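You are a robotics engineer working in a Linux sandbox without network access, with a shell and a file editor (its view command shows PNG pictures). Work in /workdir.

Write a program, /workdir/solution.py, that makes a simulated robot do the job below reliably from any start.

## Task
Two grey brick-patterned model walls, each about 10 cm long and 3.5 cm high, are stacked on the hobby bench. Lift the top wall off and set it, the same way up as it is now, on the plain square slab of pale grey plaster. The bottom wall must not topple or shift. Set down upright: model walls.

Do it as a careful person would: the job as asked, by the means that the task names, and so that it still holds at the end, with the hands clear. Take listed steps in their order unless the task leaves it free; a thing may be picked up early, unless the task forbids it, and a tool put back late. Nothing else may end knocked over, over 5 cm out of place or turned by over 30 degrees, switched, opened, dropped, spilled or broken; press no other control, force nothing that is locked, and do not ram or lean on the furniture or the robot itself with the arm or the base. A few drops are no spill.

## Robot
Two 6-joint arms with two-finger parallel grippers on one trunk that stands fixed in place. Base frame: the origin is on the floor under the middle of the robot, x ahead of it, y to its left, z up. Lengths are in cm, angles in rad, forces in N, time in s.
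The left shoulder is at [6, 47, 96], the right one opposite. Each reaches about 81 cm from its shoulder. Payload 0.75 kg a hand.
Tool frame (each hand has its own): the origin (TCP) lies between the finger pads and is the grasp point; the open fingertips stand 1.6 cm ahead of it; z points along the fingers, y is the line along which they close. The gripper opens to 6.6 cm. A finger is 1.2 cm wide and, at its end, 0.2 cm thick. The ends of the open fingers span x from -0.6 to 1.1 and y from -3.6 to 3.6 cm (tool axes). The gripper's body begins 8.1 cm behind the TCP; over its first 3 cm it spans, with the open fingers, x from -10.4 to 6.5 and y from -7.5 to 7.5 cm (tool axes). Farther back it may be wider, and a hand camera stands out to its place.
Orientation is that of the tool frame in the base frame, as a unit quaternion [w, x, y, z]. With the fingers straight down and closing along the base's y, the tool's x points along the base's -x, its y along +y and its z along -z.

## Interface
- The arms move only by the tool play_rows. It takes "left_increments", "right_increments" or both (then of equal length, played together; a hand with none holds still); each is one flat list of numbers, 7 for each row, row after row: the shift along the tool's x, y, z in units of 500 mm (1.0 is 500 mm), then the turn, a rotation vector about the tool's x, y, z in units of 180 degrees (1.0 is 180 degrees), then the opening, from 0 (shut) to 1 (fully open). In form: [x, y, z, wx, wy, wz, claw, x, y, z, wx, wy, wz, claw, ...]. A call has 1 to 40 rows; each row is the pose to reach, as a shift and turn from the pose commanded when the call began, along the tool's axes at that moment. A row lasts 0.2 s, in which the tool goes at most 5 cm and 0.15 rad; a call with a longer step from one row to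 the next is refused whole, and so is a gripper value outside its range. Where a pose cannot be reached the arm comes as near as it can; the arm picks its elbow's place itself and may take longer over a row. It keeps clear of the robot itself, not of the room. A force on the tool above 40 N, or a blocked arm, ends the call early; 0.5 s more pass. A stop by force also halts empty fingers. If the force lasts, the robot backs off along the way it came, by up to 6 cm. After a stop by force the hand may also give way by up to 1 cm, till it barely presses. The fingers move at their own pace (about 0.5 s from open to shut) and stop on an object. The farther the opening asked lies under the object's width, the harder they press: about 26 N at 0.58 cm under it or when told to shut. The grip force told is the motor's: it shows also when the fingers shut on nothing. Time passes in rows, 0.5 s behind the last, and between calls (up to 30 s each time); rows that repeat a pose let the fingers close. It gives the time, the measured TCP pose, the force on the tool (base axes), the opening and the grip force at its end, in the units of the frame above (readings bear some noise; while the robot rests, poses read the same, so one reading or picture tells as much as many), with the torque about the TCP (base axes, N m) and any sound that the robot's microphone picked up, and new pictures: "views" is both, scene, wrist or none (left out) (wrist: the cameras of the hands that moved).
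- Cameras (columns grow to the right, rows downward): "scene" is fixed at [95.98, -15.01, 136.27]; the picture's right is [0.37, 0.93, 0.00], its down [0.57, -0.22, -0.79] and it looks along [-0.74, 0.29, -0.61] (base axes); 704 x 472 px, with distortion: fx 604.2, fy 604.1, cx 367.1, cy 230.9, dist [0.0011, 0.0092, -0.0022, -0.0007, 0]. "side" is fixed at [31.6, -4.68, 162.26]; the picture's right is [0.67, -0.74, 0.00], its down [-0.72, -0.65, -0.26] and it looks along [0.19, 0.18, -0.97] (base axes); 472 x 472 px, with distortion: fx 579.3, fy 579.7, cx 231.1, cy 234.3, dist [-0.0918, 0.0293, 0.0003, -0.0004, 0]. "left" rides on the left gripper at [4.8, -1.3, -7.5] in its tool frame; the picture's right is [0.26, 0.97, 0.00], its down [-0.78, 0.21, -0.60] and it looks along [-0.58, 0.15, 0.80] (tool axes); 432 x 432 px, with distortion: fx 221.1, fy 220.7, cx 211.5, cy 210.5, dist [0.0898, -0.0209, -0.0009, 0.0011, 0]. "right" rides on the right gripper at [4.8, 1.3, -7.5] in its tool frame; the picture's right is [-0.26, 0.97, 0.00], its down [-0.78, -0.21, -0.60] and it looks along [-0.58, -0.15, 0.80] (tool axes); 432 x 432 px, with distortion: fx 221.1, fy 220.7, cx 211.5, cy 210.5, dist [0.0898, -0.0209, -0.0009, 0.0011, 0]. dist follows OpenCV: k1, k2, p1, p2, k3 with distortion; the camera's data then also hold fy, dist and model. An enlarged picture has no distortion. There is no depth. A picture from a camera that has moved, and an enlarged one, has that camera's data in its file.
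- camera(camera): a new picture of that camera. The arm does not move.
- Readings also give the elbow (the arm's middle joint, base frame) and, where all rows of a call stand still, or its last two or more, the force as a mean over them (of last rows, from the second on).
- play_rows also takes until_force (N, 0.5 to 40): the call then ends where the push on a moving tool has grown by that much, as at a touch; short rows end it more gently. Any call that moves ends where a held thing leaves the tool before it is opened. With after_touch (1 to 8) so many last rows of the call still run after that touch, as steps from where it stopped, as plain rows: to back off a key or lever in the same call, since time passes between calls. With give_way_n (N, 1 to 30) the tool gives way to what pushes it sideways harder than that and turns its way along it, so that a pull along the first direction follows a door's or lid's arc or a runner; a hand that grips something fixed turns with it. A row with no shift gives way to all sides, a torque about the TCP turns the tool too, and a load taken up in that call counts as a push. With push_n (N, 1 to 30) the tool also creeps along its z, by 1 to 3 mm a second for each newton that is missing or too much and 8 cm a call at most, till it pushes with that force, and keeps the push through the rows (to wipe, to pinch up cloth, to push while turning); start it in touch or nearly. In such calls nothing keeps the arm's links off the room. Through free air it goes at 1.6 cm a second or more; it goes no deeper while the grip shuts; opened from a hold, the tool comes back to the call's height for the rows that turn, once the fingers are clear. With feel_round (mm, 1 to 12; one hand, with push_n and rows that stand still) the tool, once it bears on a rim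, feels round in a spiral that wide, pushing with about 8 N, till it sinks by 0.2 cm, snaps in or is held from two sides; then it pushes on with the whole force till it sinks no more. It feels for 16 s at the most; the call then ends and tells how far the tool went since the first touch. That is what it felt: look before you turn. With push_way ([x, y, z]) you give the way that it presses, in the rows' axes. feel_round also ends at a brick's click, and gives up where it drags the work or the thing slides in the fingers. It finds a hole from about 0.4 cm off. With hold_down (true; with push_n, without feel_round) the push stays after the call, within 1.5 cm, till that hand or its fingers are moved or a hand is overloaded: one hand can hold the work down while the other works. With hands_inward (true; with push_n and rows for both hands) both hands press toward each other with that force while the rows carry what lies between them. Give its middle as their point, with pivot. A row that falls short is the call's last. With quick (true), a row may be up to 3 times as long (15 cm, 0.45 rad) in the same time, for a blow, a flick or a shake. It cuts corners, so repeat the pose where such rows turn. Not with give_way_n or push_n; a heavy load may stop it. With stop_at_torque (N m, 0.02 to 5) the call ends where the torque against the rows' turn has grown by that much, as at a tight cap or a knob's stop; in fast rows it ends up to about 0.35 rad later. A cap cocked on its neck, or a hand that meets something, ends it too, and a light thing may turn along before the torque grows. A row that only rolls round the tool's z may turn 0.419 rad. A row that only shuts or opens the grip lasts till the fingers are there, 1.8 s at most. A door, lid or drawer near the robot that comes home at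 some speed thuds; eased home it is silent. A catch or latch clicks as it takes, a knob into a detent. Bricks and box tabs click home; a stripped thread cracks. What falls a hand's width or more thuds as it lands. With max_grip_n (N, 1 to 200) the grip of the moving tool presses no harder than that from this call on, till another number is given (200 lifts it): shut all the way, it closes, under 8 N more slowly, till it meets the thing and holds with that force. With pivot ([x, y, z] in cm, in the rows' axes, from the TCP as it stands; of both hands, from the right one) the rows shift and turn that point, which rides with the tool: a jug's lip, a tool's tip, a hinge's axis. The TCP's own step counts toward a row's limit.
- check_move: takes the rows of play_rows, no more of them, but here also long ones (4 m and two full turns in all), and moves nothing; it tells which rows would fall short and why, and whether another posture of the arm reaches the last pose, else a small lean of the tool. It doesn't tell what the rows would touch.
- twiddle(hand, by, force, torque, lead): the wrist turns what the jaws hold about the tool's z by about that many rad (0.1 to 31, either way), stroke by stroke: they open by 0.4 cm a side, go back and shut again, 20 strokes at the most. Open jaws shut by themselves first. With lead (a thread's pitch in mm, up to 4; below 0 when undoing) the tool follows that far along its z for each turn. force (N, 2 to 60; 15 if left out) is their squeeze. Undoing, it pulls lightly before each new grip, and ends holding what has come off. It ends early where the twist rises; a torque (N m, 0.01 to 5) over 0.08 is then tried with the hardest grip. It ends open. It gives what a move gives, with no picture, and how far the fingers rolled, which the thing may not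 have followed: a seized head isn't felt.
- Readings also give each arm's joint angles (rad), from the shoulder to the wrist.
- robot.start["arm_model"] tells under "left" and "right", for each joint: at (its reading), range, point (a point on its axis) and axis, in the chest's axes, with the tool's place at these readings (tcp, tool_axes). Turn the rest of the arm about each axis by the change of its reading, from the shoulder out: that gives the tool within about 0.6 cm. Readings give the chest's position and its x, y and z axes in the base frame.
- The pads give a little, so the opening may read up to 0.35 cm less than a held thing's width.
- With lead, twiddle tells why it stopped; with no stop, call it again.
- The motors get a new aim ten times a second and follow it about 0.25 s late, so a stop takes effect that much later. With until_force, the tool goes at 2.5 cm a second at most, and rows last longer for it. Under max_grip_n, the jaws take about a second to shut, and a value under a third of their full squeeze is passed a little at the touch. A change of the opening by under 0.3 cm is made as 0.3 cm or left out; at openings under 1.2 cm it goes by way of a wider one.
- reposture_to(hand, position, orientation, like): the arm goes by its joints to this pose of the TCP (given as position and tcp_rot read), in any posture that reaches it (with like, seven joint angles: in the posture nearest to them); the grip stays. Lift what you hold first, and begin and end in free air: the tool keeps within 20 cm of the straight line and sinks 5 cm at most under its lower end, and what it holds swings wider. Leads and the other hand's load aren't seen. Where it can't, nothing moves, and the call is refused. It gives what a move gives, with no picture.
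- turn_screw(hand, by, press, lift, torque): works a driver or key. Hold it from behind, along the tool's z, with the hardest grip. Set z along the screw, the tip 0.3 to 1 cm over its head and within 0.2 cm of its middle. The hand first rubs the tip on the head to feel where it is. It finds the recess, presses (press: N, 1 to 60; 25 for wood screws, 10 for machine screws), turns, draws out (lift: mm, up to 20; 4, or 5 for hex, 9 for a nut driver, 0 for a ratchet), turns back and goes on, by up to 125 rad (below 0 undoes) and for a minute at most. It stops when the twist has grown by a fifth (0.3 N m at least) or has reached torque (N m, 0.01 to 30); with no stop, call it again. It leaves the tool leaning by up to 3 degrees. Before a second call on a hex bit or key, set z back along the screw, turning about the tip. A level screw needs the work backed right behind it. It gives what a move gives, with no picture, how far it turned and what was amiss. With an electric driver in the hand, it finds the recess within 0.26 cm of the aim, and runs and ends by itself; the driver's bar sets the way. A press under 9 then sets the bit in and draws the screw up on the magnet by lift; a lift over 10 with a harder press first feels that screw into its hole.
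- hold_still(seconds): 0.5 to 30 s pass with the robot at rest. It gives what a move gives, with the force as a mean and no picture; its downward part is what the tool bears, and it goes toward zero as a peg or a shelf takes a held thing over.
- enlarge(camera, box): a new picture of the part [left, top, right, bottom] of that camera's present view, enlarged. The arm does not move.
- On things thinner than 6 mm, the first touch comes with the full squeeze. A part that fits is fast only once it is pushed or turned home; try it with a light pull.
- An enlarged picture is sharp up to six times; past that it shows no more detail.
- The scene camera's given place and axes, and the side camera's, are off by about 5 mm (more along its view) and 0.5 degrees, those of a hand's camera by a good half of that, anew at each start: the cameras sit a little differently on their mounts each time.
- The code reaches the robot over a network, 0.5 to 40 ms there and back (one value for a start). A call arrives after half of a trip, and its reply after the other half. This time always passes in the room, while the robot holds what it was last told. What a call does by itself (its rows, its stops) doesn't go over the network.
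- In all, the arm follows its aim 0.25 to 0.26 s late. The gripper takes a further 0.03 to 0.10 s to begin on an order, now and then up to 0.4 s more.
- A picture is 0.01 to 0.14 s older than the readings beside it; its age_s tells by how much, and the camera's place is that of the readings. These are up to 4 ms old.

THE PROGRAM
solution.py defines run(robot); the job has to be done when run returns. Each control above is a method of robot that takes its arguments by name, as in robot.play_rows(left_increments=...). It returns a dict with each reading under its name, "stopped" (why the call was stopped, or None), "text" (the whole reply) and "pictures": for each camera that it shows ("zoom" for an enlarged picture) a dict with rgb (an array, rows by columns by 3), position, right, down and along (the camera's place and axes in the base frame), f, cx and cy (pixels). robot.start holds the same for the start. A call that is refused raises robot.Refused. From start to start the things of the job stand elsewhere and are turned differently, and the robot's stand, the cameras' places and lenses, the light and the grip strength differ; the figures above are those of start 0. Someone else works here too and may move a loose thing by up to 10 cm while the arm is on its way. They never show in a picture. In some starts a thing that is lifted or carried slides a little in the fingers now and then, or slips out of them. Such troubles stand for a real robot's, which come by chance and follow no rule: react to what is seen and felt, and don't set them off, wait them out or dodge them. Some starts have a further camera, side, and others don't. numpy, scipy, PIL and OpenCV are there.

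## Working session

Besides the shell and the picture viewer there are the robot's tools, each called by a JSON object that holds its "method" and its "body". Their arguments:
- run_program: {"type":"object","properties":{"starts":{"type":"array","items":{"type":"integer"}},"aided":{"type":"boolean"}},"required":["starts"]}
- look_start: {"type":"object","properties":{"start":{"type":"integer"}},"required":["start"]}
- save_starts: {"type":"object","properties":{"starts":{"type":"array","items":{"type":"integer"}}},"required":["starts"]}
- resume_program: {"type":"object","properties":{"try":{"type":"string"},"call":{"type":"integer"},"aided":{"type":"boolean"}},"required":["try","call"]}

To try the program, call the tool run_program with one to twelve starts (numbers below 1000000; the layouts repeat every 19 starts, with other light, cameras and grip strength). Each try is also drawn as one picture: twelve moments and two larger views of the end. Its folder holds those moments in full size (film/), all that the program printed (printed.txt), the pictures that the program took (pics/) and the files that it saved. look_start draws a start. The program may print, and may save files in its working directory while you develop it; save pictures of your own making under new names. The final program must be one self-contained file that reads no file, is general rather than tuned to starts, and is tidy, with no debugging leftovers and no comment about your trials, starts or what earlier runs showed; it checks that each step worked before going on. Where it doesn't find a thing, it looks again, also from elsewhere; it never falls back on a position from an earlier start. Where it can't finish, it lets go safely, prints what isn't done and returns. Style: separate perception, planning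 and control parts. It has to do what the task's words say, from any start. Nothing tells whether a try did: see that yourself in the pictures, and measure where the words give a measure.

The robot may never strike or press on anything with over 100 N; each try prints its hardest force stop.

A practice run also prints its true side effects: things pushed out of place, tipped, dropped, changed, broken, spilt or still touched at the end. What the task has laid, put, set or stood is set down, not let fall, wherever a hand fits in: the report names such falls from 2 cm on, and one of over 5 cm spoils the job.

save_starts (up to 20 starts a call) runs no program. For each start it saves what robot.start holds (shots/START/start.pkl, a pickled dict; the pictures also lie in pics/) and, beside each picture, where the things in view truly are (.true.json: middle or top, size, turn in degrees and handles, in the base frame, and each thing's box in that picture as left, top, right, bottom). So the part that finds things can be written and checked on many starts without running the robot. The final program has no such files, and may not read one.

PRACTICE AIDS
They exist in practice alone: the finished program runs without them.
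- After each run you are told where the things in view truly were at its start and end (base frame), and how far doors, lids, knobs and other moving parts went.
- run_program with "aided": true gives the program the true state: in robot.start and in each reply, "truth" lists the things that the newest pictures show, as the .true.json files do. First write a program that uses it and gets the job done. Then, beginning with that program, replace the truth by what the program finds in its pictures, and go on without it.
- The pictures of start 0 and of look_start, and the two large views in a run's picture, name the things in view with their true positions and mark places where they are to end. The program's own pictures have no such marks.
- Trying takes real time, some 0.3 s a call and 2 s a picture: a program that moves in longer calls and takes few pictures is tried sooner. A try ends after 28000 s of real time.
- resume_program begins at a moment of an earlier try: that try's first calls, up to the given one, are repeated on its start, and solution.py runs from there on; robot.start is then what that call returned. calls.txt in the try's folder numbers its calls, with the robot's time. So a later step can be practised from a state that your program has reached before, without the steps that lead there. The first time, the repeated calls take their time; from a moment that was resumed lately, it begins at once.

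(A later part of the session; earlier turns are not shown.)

View /workdir/runs/043_start3000/film.png

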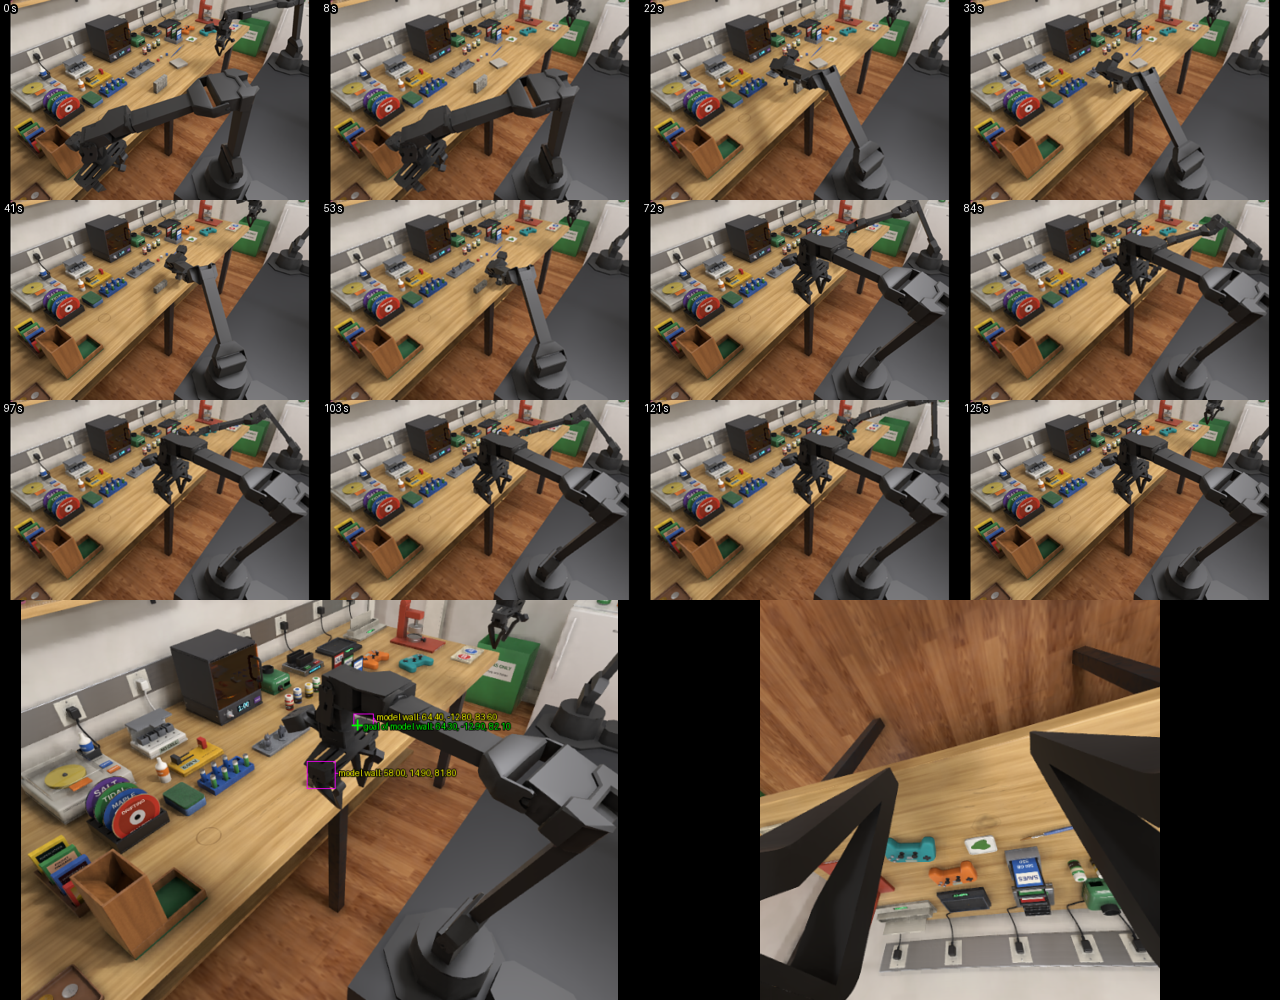

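View /workdir/runs/043_start3007/film.png

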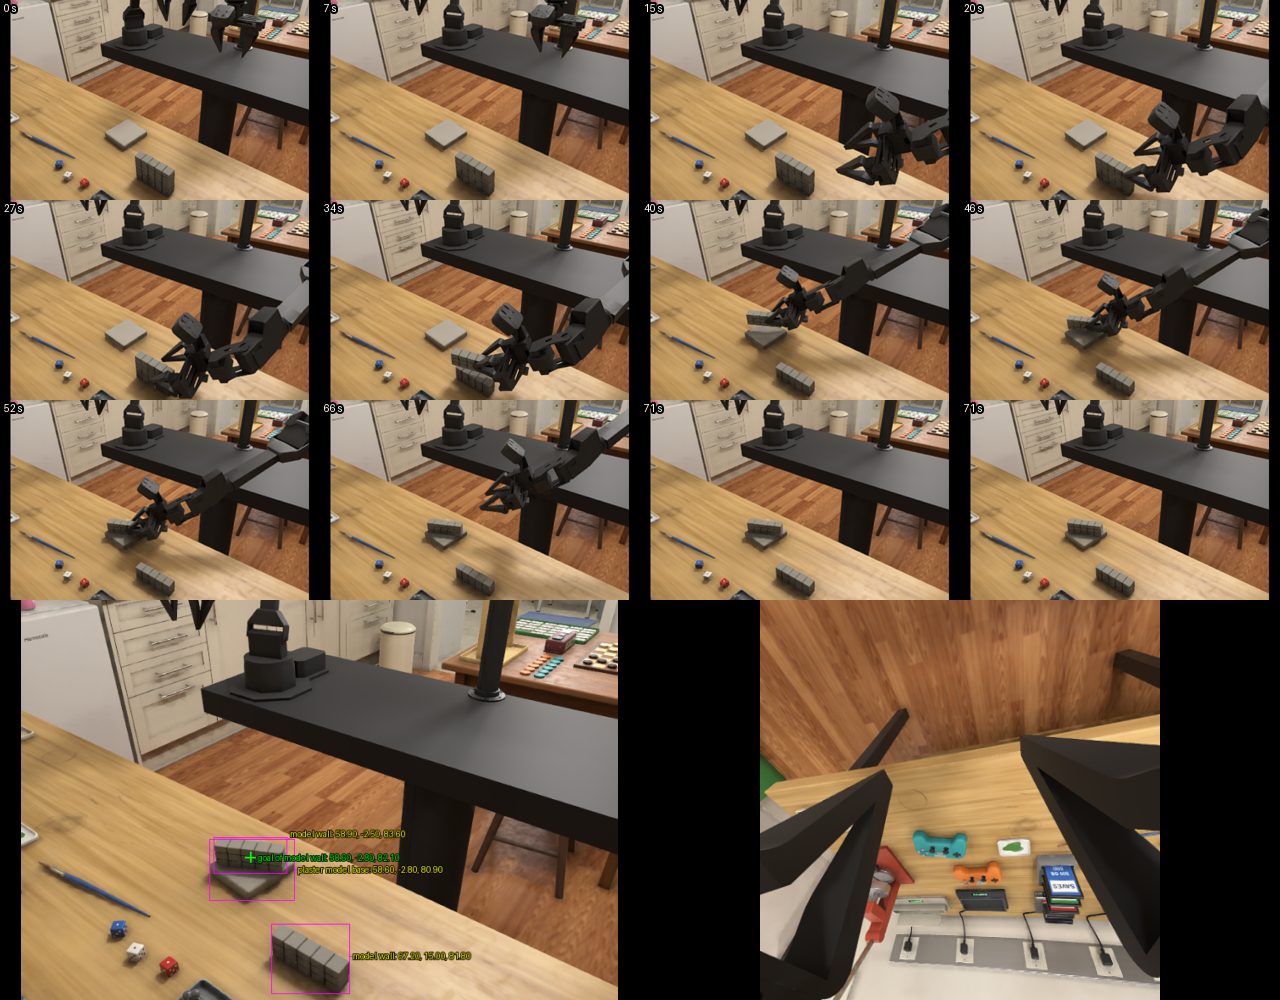

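{"method": "run_program", "body": {"starts": [3012,3013,3014,3015,3016,3017,3018,3019,3020,3021,3022,3023]}}

```text
start 3012: the program ran to its end; ended at 124 s after 85 calls; force stops 0; side effects: none; picture: runs/044_start3012/film.png
truly, at the start (base frame, cm): model wall middle [58.0, 12.7, 85.4], turned -90.0 degrees; plaster model base middle [58.1, -12.4, 80.9], turned -3.0 degrees; model wall middle [58.0, 12.7, 81.8], turned -90.0 degrees
truly, at the end (base frame, cm): model wall middle [58.0, -12.2, 83.6], turned -117.0 degrees; plaster model base middle [58.1, -12.4, 80.9], turned -3.0 degrees; model wall middle [58.0, 12.7, 81.8], turned -90.0 degrees; badge middle [58.5, -68.7, 80.7], turned -90.0 degrees
truly, parts that move: resin curing box door turns from 0 (shut) to 120 (open) degrees: 0 at the start, 0 to 0 on the way, 0 at the end; resin curing box time dial turns from 0 (shut) to 120 (open) degrees: 0 at the start, 0 to 0 on the way, 0 at the end; resin curing box start button slides from 0 (shut) to 3 (open) mm: -0 at the start, -0 to -0 on the way, -0 at the end; teal gamepad left thumb stick turns from 0 (shut) to 20 (open) degrees: -0 at the start, -0 to -0 on the way, -0 at the end; orange gamepad left thumb stick turns from 0 (shut) to 20 (open) degrees: -0 at the start, -0 to -0 on the way, -0 at the end; orange gamepad left stick base turns from 0 (shut) to 20 (open) degrees: 0 at the start, 0 to 0 on the way, 0 at the end; orange gamepad right thumb stick turns from 0 (shut) to 20 (open) degrees: -0 at the start, -0 to -0 on the way, -0 at the end; orange gamepad right stick base turns from 0 (shut) to 20 (open) degrees: 0 at the start, 0 to 0 on the way, 0 at the end
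The top wall stands on the slab.

start 3013: the program ran to its end; ended at 71 s after 46 calls; force stops 0; side effects: none; picture: runs/044_start3013/film.png
truly, at the start (base frame, cm): model wall middle [58.0, 23.7, 85.4], turned -90.0 degrees; plaster model base middle [59.8, 1.5, 80.9], turned 155.0 degrees; model wall middle [58.0, 23.7, 81.8], turned -90.0 degrees
truly, at the end (base frame, cm): model wall middle [59.7, 1.7, 83.6], turned -43.0 degrees; plaster model base middle [59.8, 1.5, 80.9], turned 155.0 degrees; model wall middle [58.0, 23.7, 81.8], turned -90.0 degrees
truly, parts that move: resin curing box time dial turns from 0 (shut) to 120 (open) degrees: 0 at the start, 0 to 0 on the way, 0 at the end
The top wall stands on the slab.

start 3014: the program ran to its end; ended at 90 s after 63 calls; force stops 0; side effects: none; picture: runs/044_start3014/film.png
truly, at the start (base frame, cm): model wall middle [58.0, 3.4, 85.4], turned -90.0 degrees; plaster model base middle [64.2, -19.3, 80.9], turned 21.0 degrees; model wall middle [58.0, 3.4, 81.8], turned -90.0 degrees; dice tower middle [57.5, 79.5, 88.5], turned 0.0 degrees; nickel middle [52.9, 98.5, 80.5], turned 111.0 degrees; quarter middle [56.5, 97.9, 80.5], turned 19.0 degrees; art brush middle [75.0, -18.5, 80.5], turned -82.0 degrees; game cartridge middle [70.8, 85.0, 84.2], turned -90.0 degrees
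truly, at the end (base frame, cm): model wall middle [64.3, -19.4, 83.6], turned -131.0 degrees; plaster model base middle [64.2, -19.3, 80.9], turned 21.0 degrees; model wall middle [58.0, 3.4, 81.8], turned -91.0 degrees
The top wall stands on the slab.

start 3015: the program ran to its end; ended at 127 s after 82 calls; force stops 0; side effects: none; picture: runs/044_start3015/film.png
truly, at the start (base frame, cm): model wall middle [58.0, 5.0, 85.4], turned -90.0 degrees; plaster model base middle [60.7, -20.2, 80.9], turned 114.0 degrees; model wall middle [58.0, 5.0, 81.8], turned -90.0 degrees; dice tower middle [57.5, 84.5, 88.5], turned 0.0 degrees; game cartridge middle [70.8, 90.0, 84.2], turned -90.0 degrees; game disc middle [78.2, 73.0, 86.5], turned -90.0 degrees
truly, at the end (base frame, cm): model wall middle [60.9, -20.4, 83.6], turned -113.0 degrees; plaster model base middle [60.7, -20.2, 80.9], turned 114.0 degrees; model wall middle [58.0, 5.0, 81.8], turned -90.0 degrees
truly, parts that move: teal gamepad left thumb stick turns from 0 (shut) to 20 (open) degrees: -0 at the start, -0 to -0 on the way, -0 at the end; teal gamepad battery button slides from 0 (shut) to 2 (open) mm: -0 at the start, -0 to -0 on the way, -0 at the end; teal gamepad right thumb stick turns from 0 (shut) to 20 (open) degrees: -0 at the start, -0 to -0 on the way, -0 at the end; orange gamepad left thumb stick turns from 0 (shut) to 20 (open) degrees: -0 at the start, -0 to -0 on the way, -0 at the end; orange gamepad right thumb stick turns from 0 (shut) to 20 (open) degrees: -0 at the start, -0 to -0 on the way, -0 at the end
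The top wall stands on the slab.

start 3016: the program ran to its end; ended at 127 s after 88 calls; force stops 0; side effects: none; picture: runs/044_start3016/film.png
truly, at the start (base frame, cm): model wall middle [53.9, 10.0, 85.4], turned -90.0 degrees; plaster model base middle [58.6, -10.6, 80.9], turned -23.0 degrees; model wall middle [53.9, 10.0, 81.8], turned -90.0 degrees
truly, at the end (base frame, cm): model wall middle [58.8, -10.6, 83.6], turned -125.0 degrees; plaster model base middle [58.6, -10.6, 80.9], turned -23.0 degrees; model wall middle [53.9, 10.0, 81.8], turned -90.0 degrees
The top wall stands on the slab.

start 3017: the program ran to its end; ended at 66 s after 47 calls; force stops 0; side effects: none; picture: runs/044_start3017/film.png
truly, at the start (base frame, cm): model wall middle [58.0, 12.8, 85.4], turned -90.0 degrees; plaster model base middle [55.4, 0.0, 80.9], turned 177.0 degrees; model wall middle [58.0, 12.8, 81.8], turned -90.0 degrees
truly, at the end (base frame, cm): model wall middle [55.4, -0.1, 83.6], turned -55.0 degrees; plaster model base middle [55.4, 0.0, 80.9], turned 177.0 degrees; model wall middle [58.0, 12.8, 81.8], turned -90.0 degrees
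truly, parts that move: resin curing box door turns from 0 (shut) to 120 (open) degrees: 0 at the start, 0 to 0 on the way, 0 at the end; resin curing box start button slides from 0 (shut) to 3 (open) mm: -0 at the start, -0 to -0 on the way, -0 at the end
The top wall stands on the slab.

start 3018: the program ran to its end; ended at 145 s after 91 calls; force stops 0; side effects: none; picture: runs/044_start3018/film.png
truly, at the start (base frame, cm): model wall middle [63.1, 10.0, 85.4], turned -90.0 degrees; plaster model base middle [64.7, -19.4, 80.9], turned -159.0 degrees; model wall middle [63.1, 10.0, 81.8], turned -90.0 degrees; art brush middle [75.0, -23.5, 80.5], turned -82.0 degrees
truly, at the end (base frame, cm): model wall middle [64.9, -19.4, 83.6], turned -129.0 degrees; plaster model base middle [64.7, -19.4, 80.9], turned -159.0 degrees; model wall middle [63.1, 10.0, 81.8], turned -89.0 degrees
The top wall stands on the slab.

start 3019: the program ran to its end; ended at 130 s after 84 calls; force stops 0; side effects: none; picture: runs/044_start3019/film.png
truly, at the start (base frame, cm): model wall middle [58.0, 14.9, 85.4], turned -90.0 degrees; plaster model base middle [64.3, -12.9, 80.9], turned -18.0 degrees; model wall middle [58.0, 14.9, 81.8], turned -90.0 degrees; dice tower middle [57.5, 69.5, 88.5], turned 0.0 degrees; nickel middle [52.9, 88.5, 80.5], turned 111.0 degrees; quarter middle [56.5, 87.9, 80.5], turned 19.0 degrees; dime middle [54.3, 92.9, 80.5], turned 44.0 degrees; quarter middle [52.7, 95.9, 80.5], turned -23.0 degrees; coin dish middle [55.5, 93.5, 80.6], turned -90.0 degrees; arcade token middle [58.1, 91.3, 80.5], turned -48.0 degrees; arcade token middle [56.9, 95.1, 80.5], turned -115.0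 degrees; quarter middle [53.3, 99.3, 80.5], turned -90.0 degrees; game cartridge middle [70.8, 75.0, 84.2], turned -90.0 degrees; arcade token middle [57.5, 98.5, 80.5], turned 178.0 degrees
truly, at the end (base frame, cm): model wall middle [64.3, -12.6, 83.6], turned -133.0 degrees; plaster model base middle [64.3, -12.9, 80.9], turned -18.0 degrees; model wall middle [58.0, 14.9, 81.8], turned -90.0 degrees; dice tower middle [57.5, 69.5, 88.5], turned 0.0 degrees
The top wall stands on the slab.

start 3020: the program ran to its end; ended at 127 s after 87 calls; force stops 0; side effects: none; picture: runs/044_start3020/film.png
truly, at the start (base frame, cm): model wall middle [53.7, 10.0, 85.4], turned -90.0 degrees; plaster model base middle [60.4, -13.8, 80.9], turned -164.0 degrees; model wall middle [53.7, 10.0, 81.8], turned -90.0 degrees
truly, at the end (base frame, cm): model wall middle [60.5, -13.7, 83.6], turned -124.0 degrees; plaster model base middle [60.4, -13.8, 80.9], turned -164.0 degrees; model wall middle [53.7, 10.0, 81.8], turned -90.0 degrees
The top wall stands on the slab.

start 3021: the program ran to its end; ended at 63 s after 46 calls; force stops 0; side effects: none; picture: runs/044_start3021/film.png
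truly, at the start (base frame, cm): model wall middle [54.7, 15.0, 85.4], turned -90.0 degrees; plaster model base middle [54.9, 0.8, 80.9], turned -88.0 degrees; model wall middle [54.7, 15.0, 81.8], turned -90.0 degrees
truly, at the end (base frame, cm): model wall middle [55.0, 0.7, 83.6], turned -55.0 degrees; plaster model base middle [54.9, 0.8, 80.9], turned -88.0 degrees; model wall middle [54.7, 15.0, 81.8], turned -90.0 degrees
The top wall stands on the slab.

start 3022: the program ran to its end; ended at 69 s after 49 calls; force stops 0; side effects: none; picture: runs/044_start3022/film.png
truly, at the start (base frame, cm): model wall middle [51.9, 5.0, 85.4], turned -90.0 degrees; plaster model base middle [62.9, -4.4, 80.9], turned 16.0 degrees; model wall middle [51.9, 5.0, 81.8], turned -90.0 degrees
truly, at the end (base frame, cm): model wall middle [63.1, -4.6, 83.6], turned -121.0 degrees; plaster model base middle [62.9, -4.4, 80.9], turned 16.0 degrees; model wall middle [51.9, 5.0, 81.8], turned -90.0 degrees; dice tower middle [57.5, 69.5, 88.5], turned 0.0 degrees
The top wall stands on the slab.

start 3023: the program ran to its end; ended at 69 s after 45 calls; force stops 0; side effects: none; picture: runs/044_start3023/film.png
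truly, at the start (base frame, cm): model wall middle [61.7, 15.0, 85.4], turned -90.0 degrees; plaster model base middle [53.5, 0.2, 80.9], turned 146.0 degrees; model wall middle [61.7, 15.0, 81.8], turned -90.0 degrees
truly, at the end (base frame, cm): model wall middle [53.5, 0.3, 83.6], turned -65.0 degrees; plaster model base middle [53.5, 0.2, 80.9], turned 146.0 degrees; model wall middle [61.7, 15.0, 81.8], turned -90.0 degrees
truly, parts that move: battery tester slider slides from 0 (shut) to 30 (open) mm: 0 at the start, 0 to 0 on the way, 0 at the end
The top wall stands on the slab.
```

```bash
cd /workdir && ls runs/044_start3014; cut -c1-230 runs/044_start3014/calls.txt; echo; grep -il "thud\|slip\|left the\|crack\|sound" runs/04[34]_start30*/*.txt; cat runs/044_start30*/printed.txt | sort | uniq -c
```

```text
calls.txt
film
film.png
pics
printed.txt
solution.py
1 0.1 s camera
2 0.4 s enlarge
3 1.2 s camera
4 4.1 s reposture_to
5 9.4 s play_rows
6 10.2 s reposture_to
7 16.1 s play_rows
8 16.2 s camera
9 16.2 s camera
10 16.7 s camera
11 19.8 s play_rows
12 19.9 s camera
13 24.2 s play_rows
14 25.4 s play_rows
15 27.5 s play_rows
16 28.7 s play_rows
17 29.9 s play_rows
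18 29.9 s camera
19 31.7 s play_rows
20 32.9 s play_rows
21 34.0 s play_rows
22 35.4 s play_rows
23 37.7 s play_rows
24 38.9 s play_rows
25 40.8 s play_rows
26 40.9 s camera
27 41.3 s camera
28 41.4 s camera
29 47.7 s play_rows
30 47.8 s camera
31 48.2 s camera
32 48.3 s camera
33 48.6 s camera
34 52.9 s play_rows
35 52.9 s camera
36 53.4 s camera
37 53.4 s camera
38 53.7 s camera
39 55.9 s play_rows
40 55.9 s camera
41 56.3 s camera
42 56.4 s camera
43 56.6 s camera
44 60.0 s play_rows
45 60.0 s camera
46 60.4 s camera
47 62.0 s play_rows
48 63.1 s play_rows
49 64.3 s play_rows
50 65.4 s play_rows
51 66.6 s play_rows
52 67.7 s play_rows
53 68.9 s play_rows
54 69.8 s play_rows
55 72.0 s play_rows
56 73.4 s play_rows
57 75.7 s play_rows
58 78.3 s play_rows
59 78.3 s camera
60 80.7 s camera
61 83.9 s play_rows
62 89.7 s play_rows
63 89.7 s camera

     12 The top wall stands on the slab.
```

View /workdir/runs/044_start3014/film.png

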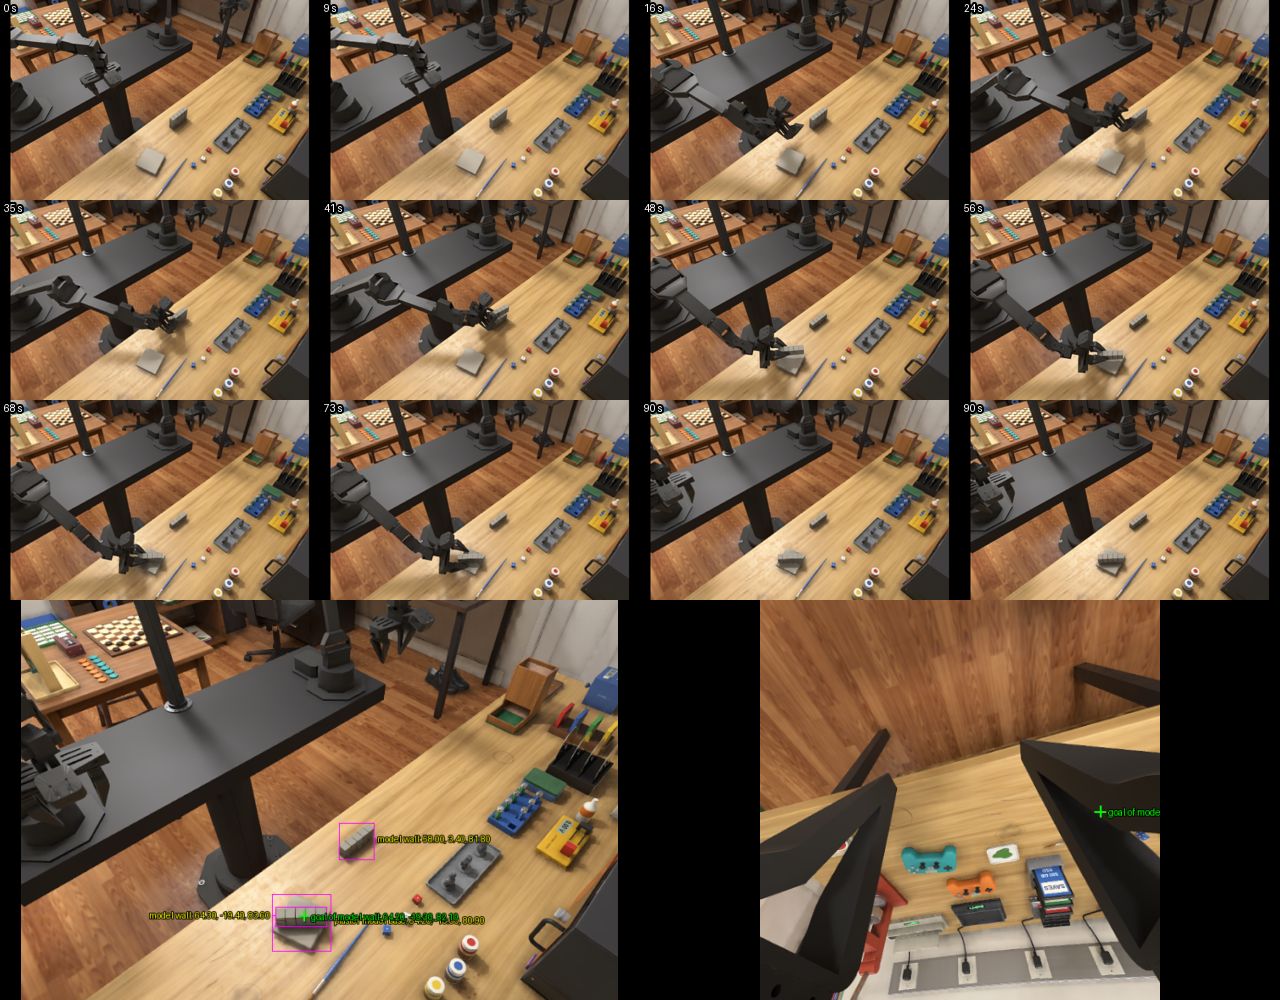

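```bash
cd /workdir && n=$(grep -n "^class Job" solution.py | cut -d: -f1); sed -n "$n,\$p" solution.py
```

```text
class Job:
    """The steps of the job, each checked before the next, and the ways back from a setback."""
    MOST_SETBACKS, MOST_STEPS = 10, 14
    FAR, NEAR = [(10.0, 8.0), (8.0, 10.0), (12.0, 7.0)], (3.0, 3.5)
    HOVER, TOUCH_LAG, PRESS, LONG_SLIDE = 2.5, 0.45, 0.9, 1.2

    def __init__(self, robot):
        self.arms = [Arm(robot, side) for side in ("left", "right")]
        self.observer = Observer(robot, self.arms)

    @property
    def world(self):
        return self.observer.world

    @property
    def partner(self):
        return self.arms[self.arm is self.arms[0]]

    @property
    def placed(self):
        """Whether the wall has been seen standing on the slab, free of the fingers."""
        world = self.world
        return world is not None and self.arm.held is None and "wall" not in world.missing and world.wall_on_slab

    def do(self):
        self.observer.survey(self.outlooks())
        for setbacks in range(self.MOST_SETBACKS + 1):
            try:
                if setbacks:
                    self.recover()
                self.move_wall(self.FAR[setbacks % len(self.FAR)])
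                return self.finish()
            except Setback as trouble:
                print(f"Setback: {trouble}.")
        raise Unfinished("there were too many setbacks")

    def move_wall(self, first_look):
        """Take whichever step is next, till the wall stands on the slab."""
        for _ in range(self.MOST_STEPS):
            if self.placed:
                return
            if self.arm.held is not None:
                self.deliver()
            elif grasp := choose_grasp(self.arms, self.world):
                self.take(grasp, first_look)
            else:
                self.drag_clear()
        raise Unfinished("the arms find no way to bring it there")

    def outlooks(self):
        """Views of the bench from afar, each from elsewhere or with the arms out of the way."""
        yield from self.observer.fixed_views()
        for arm in self.arms:
            arm.park()
        yield from self.observer.fixed_views()
        for arm in self.arms:
            arm.travel(lookout(arm.chain, WORK_MIDDLE - 8.0 * arm.chain.sign * LEFT, 32.0))
            yield arm.side, arm.view()
            arm.park()

    # -------------------------------------------------------------- taking

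    def take(self, grasp, first_look):
        """Approach in stages, with a look at each, grip the wall and lift it.
        `first_look` is how far back and how far up the hand stops first."""
        world = self.world
        arm = self.arm = grasp.arm
        self.partner.park()
        arm.travel(stand_off(grasp.tool(world.wall.pose), *first_look))
        if "stack" in self.observer.notice_moves():
            raise Setback("the stack has been moved")
        self.look_at_wall()
        arm.glide(stand_off(self.plan_grasp(arm).tool(world.wall.pose), *self.NEAR), pace=1.2)
        self.look_at_wall()
        grasp = self.plan_grasp(arm)
        arm.settle(stand_off(grasp.tool(world.wall.pose), *self.NEAR), within=0.4)
        arm.settle(grasp.tool(world.wall.pose), within=0.2)
        self.look_at_wall(close=True)
        self.lift(grasp)

    def plan_grasp(self, arm):
        grasp = choose_grasp(self.arms, self.world, arm)
        if grasp is None or grasp.arm is not arm:
            raise Setback("the wall is out of this arm's reach")
        return grasp

    def drag_clear(self):
        """Press on a fallen wall with the shut fingertips, slide it to where it can be gripped, and find it there."""
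        world = self.world
        drag = None if world.on_base else choose_drag(self.arms, world)
        if drag is None:
            raise Unfinished("no arm can take the wall where it is")
        arm, tool, shift = drag
        self.arm, before = arm, world.wall.pose
        self.partner.park()
        arm.travel(stand_off(tool, 5.0, 9.0))
        self.look_at_wall()
        tool = tool.shifted(world.wall.pose.origin - before.origin)
        arm.grip(0.0)
        arm.settle(tool.shifted(2.0 * UP), within=0.3)
        world.missing.add("wall")
        arm.glide(tool.shifted(-self.PRESS * UP), pace=0.5, learn=False)
        arm.glide(tool.shifted(shift - self.PRESS * UP), pace=0.4, learn=False)
        world.wall = world.wall.moved(STILL.shifted(shift))
        arm.glide(tool.shifted(shift + 6.0 * UP))
        self.recover()

    def look_at_wall(self, close=False):
        if self.observer.sight_wall(self.arm, close) > (1.0 if close else 2.5):
            raise Setback("the wall has been moved")

    def lift(self, grasp):
        """Grip the wall and lift it.  If it slides far down in the fingers, put it back and take a fresh hold."""
        arm, world = self.arm, self.world
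        tool, wall = grasp.tool(world.wall.pose), grasp.squared(world.wall.pose)
        for tries_left in (2, 1, 0):
            arm.settle(tool)
            arm.grip(grasp.loose_opening)
            arm.clasp()
            arm.held = wall.inverse() @ arm.tool
            world.take_up(wall)
            if not arm.feels_wall():
                raise Setback("the fingers did not close on the wall")
            arm.glide(arm.tool.shifted(CARRY_GAP * UP), pace=0.5)
            if self.observer.sight_hold(arm) < self.LONG_SLIDE or not tries_left:
                return
            self.set_down(wall)
            arm.release()

    # ---------------------------------------------------------- delivering

    def deliver(self):
        """Carry the wall to the slab, or to the bench for the next leg of its way, and stand it there."""
        arm, world, observer = self.arm, self.world, self.observer
        observer.notice_moves()
        for _ in range(4):
            place = self.plan_place()
            self.carry(place)
            if "slab" in observer.notice_moves():
                continue
            if place.on_slab:
                observer.sight_slab(arm)
            if np.linalg.norm((arm.load.pose.origin - place.pose(world).origin) * FLAT) < 1.5:
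                break
        else:
            raise Setback("the wall's place is hard to come at")
        self.put_down(place)
        if not observer.sight_left_wall(arm):
            world.lose("wall")
        if place.on_slab:
            world.slab = observer.sight(arm, world.slab, [world.base, world.wall], False) or world.slab
        arm.park()

    def plan_place(self, aside=False):
        """The best place for the held wall: on its way to the slab or, aside, the nearest clear one."""
        arm, places = self.arm, Destinations(self.arm, self.partner, self.world)
        place = places.nearest(arm.held, arm.load.pose) if aside else places.best(arm.held, arm.load.pose)
        if not np.isfinite(place.cost):
            raise Unfinished("there is no place within reach to stand the wall")
        return place

    def carry(self, place):
        arm, world = self.arm, self.world
        goal = place.pose(world).shifted(self.HOVER * UP) @ arm.held
        arm.follow([arm.joints_for(tool) for tool in carry_path(arm, goal, [world.base, world.slab])])
        self.observer.sight_hold(arm)

    def put_down(self, place):
        """From just above a place, take a last look, stand the wall there and draw the fingers back."""
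        arm, world = self.arm, self.world
        arm.glide(place.pose(world).shifted(1.5 * UP) @ arm.held)
        self.observer.sight_hold(arm)
        if place.on_slab:
            self.observer.sight_slab(arm, close=True)
        self.set_down(place.pose(world))
        arm.release()
        arm.glide(stand_off(arm.tool, 3.0, 4.0))
        arm.glide(stand_off(arm.tool, 7.0, 5.0), pace=1.2)

    def set_down(self, wall):
        """Lower the wall in small steps till the arm stops following: then the wall is borne."""
        arm = self.arm
        goal = wall @ arm.held
        above = min(arm.tool.origin[2] - goal.origin[2], 1.0)
        arm.glide(goal.shifted(max(above, 0.3) * UP))
        for height in np.arange(above - 0.4, -2.0, -0.3):
            arm.glide(goal.shifted(height * UP), learn=False)
            reached = arm.tool.origin[2] - goal.origin[2]
            if reached - height > self.TOUCH_LAG and reached < 0.9:
                arm.relax()
                self.world.wall = self.world.wall.at(wall)
                return
            if reached - height > 3 * self.TOUCH_LAG:
                break
        self.world.bench.rule_out(wall.origin)
        self.world.missing.add("slab")
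        raise Setback("the wall is not borne at the height that it should be")

    def put_aside(self):
        place = self.plan_place(aside=True)
        self.carry(place)
        self.put_down(place)

    # -------------------------------------------------- setbacks and the end

    def recover(self):
        """Back away from the trouble, and look for whatever is missing."""
        arm, world = self.arm, self.world
        if arm.feels_wall():
            arm.rise(arm.tool.origin[2] + 1.5)
            self.observer.sight_hold(arm)
        else:
            self.withdraw()
        if world.stacked and world.missing:
            return self.observer.survey(self.outlooks())
        if "wall" in world.missing:
            arm.glide(stand_off(arm.tool, 6.0, 0.0), pace=1.2)
            if not self.observer.sight_left_wall(arm):
                arm.park()
                self.observer.find_wall(self.outlooks())
        if "slab" in world.missing:
            self.observer.find_slab(self.outlooks())
        world.missing.clear()

    def withdraw(self):
        """Open the fingers and raise them; a wall that they should have held is missing."""
        arm, world = self.arm, self.world
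        if arm.held is not None:
            world.wall, arm.held = arm.load, None
            world.missing.add("wall")
        arm.grip(FULL_OPENING)
        arm.rise(BENCH_Z + 14.0)

    def finish(self):
        self.arm.park()
        if not self.observer.base_stands(self.outlooks()):
            print("The bottom wall can't be seen standing in its place.")
        print("The top wall stands on the slab.")

    def give_up(self, reason):
        """Say what isn't done.  Then stand the wall aside if it is held, let go and
        take the hands away, as far as each of these still works."""
        undone = "the hands are not parked" if self.placed else "the top wall does not stand on the slab"
        print(f"Not done: {undone}, since {reason}.")
        steps = [self.put_aside] if self.arm.feels_wall() else []
        for step in steps + [self.withdraw] + [arm.park for arm in self.arms]:
            try:
                step()
            except Exception as trouble:
                print(f"Not done: {step.__name__.replace('_', ' ')}, since {trouble}.")


def run(robot):
    job = Job(robot)
    try:
        job.do()
    except Exception as reason:
        job.give_up(reason)
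```

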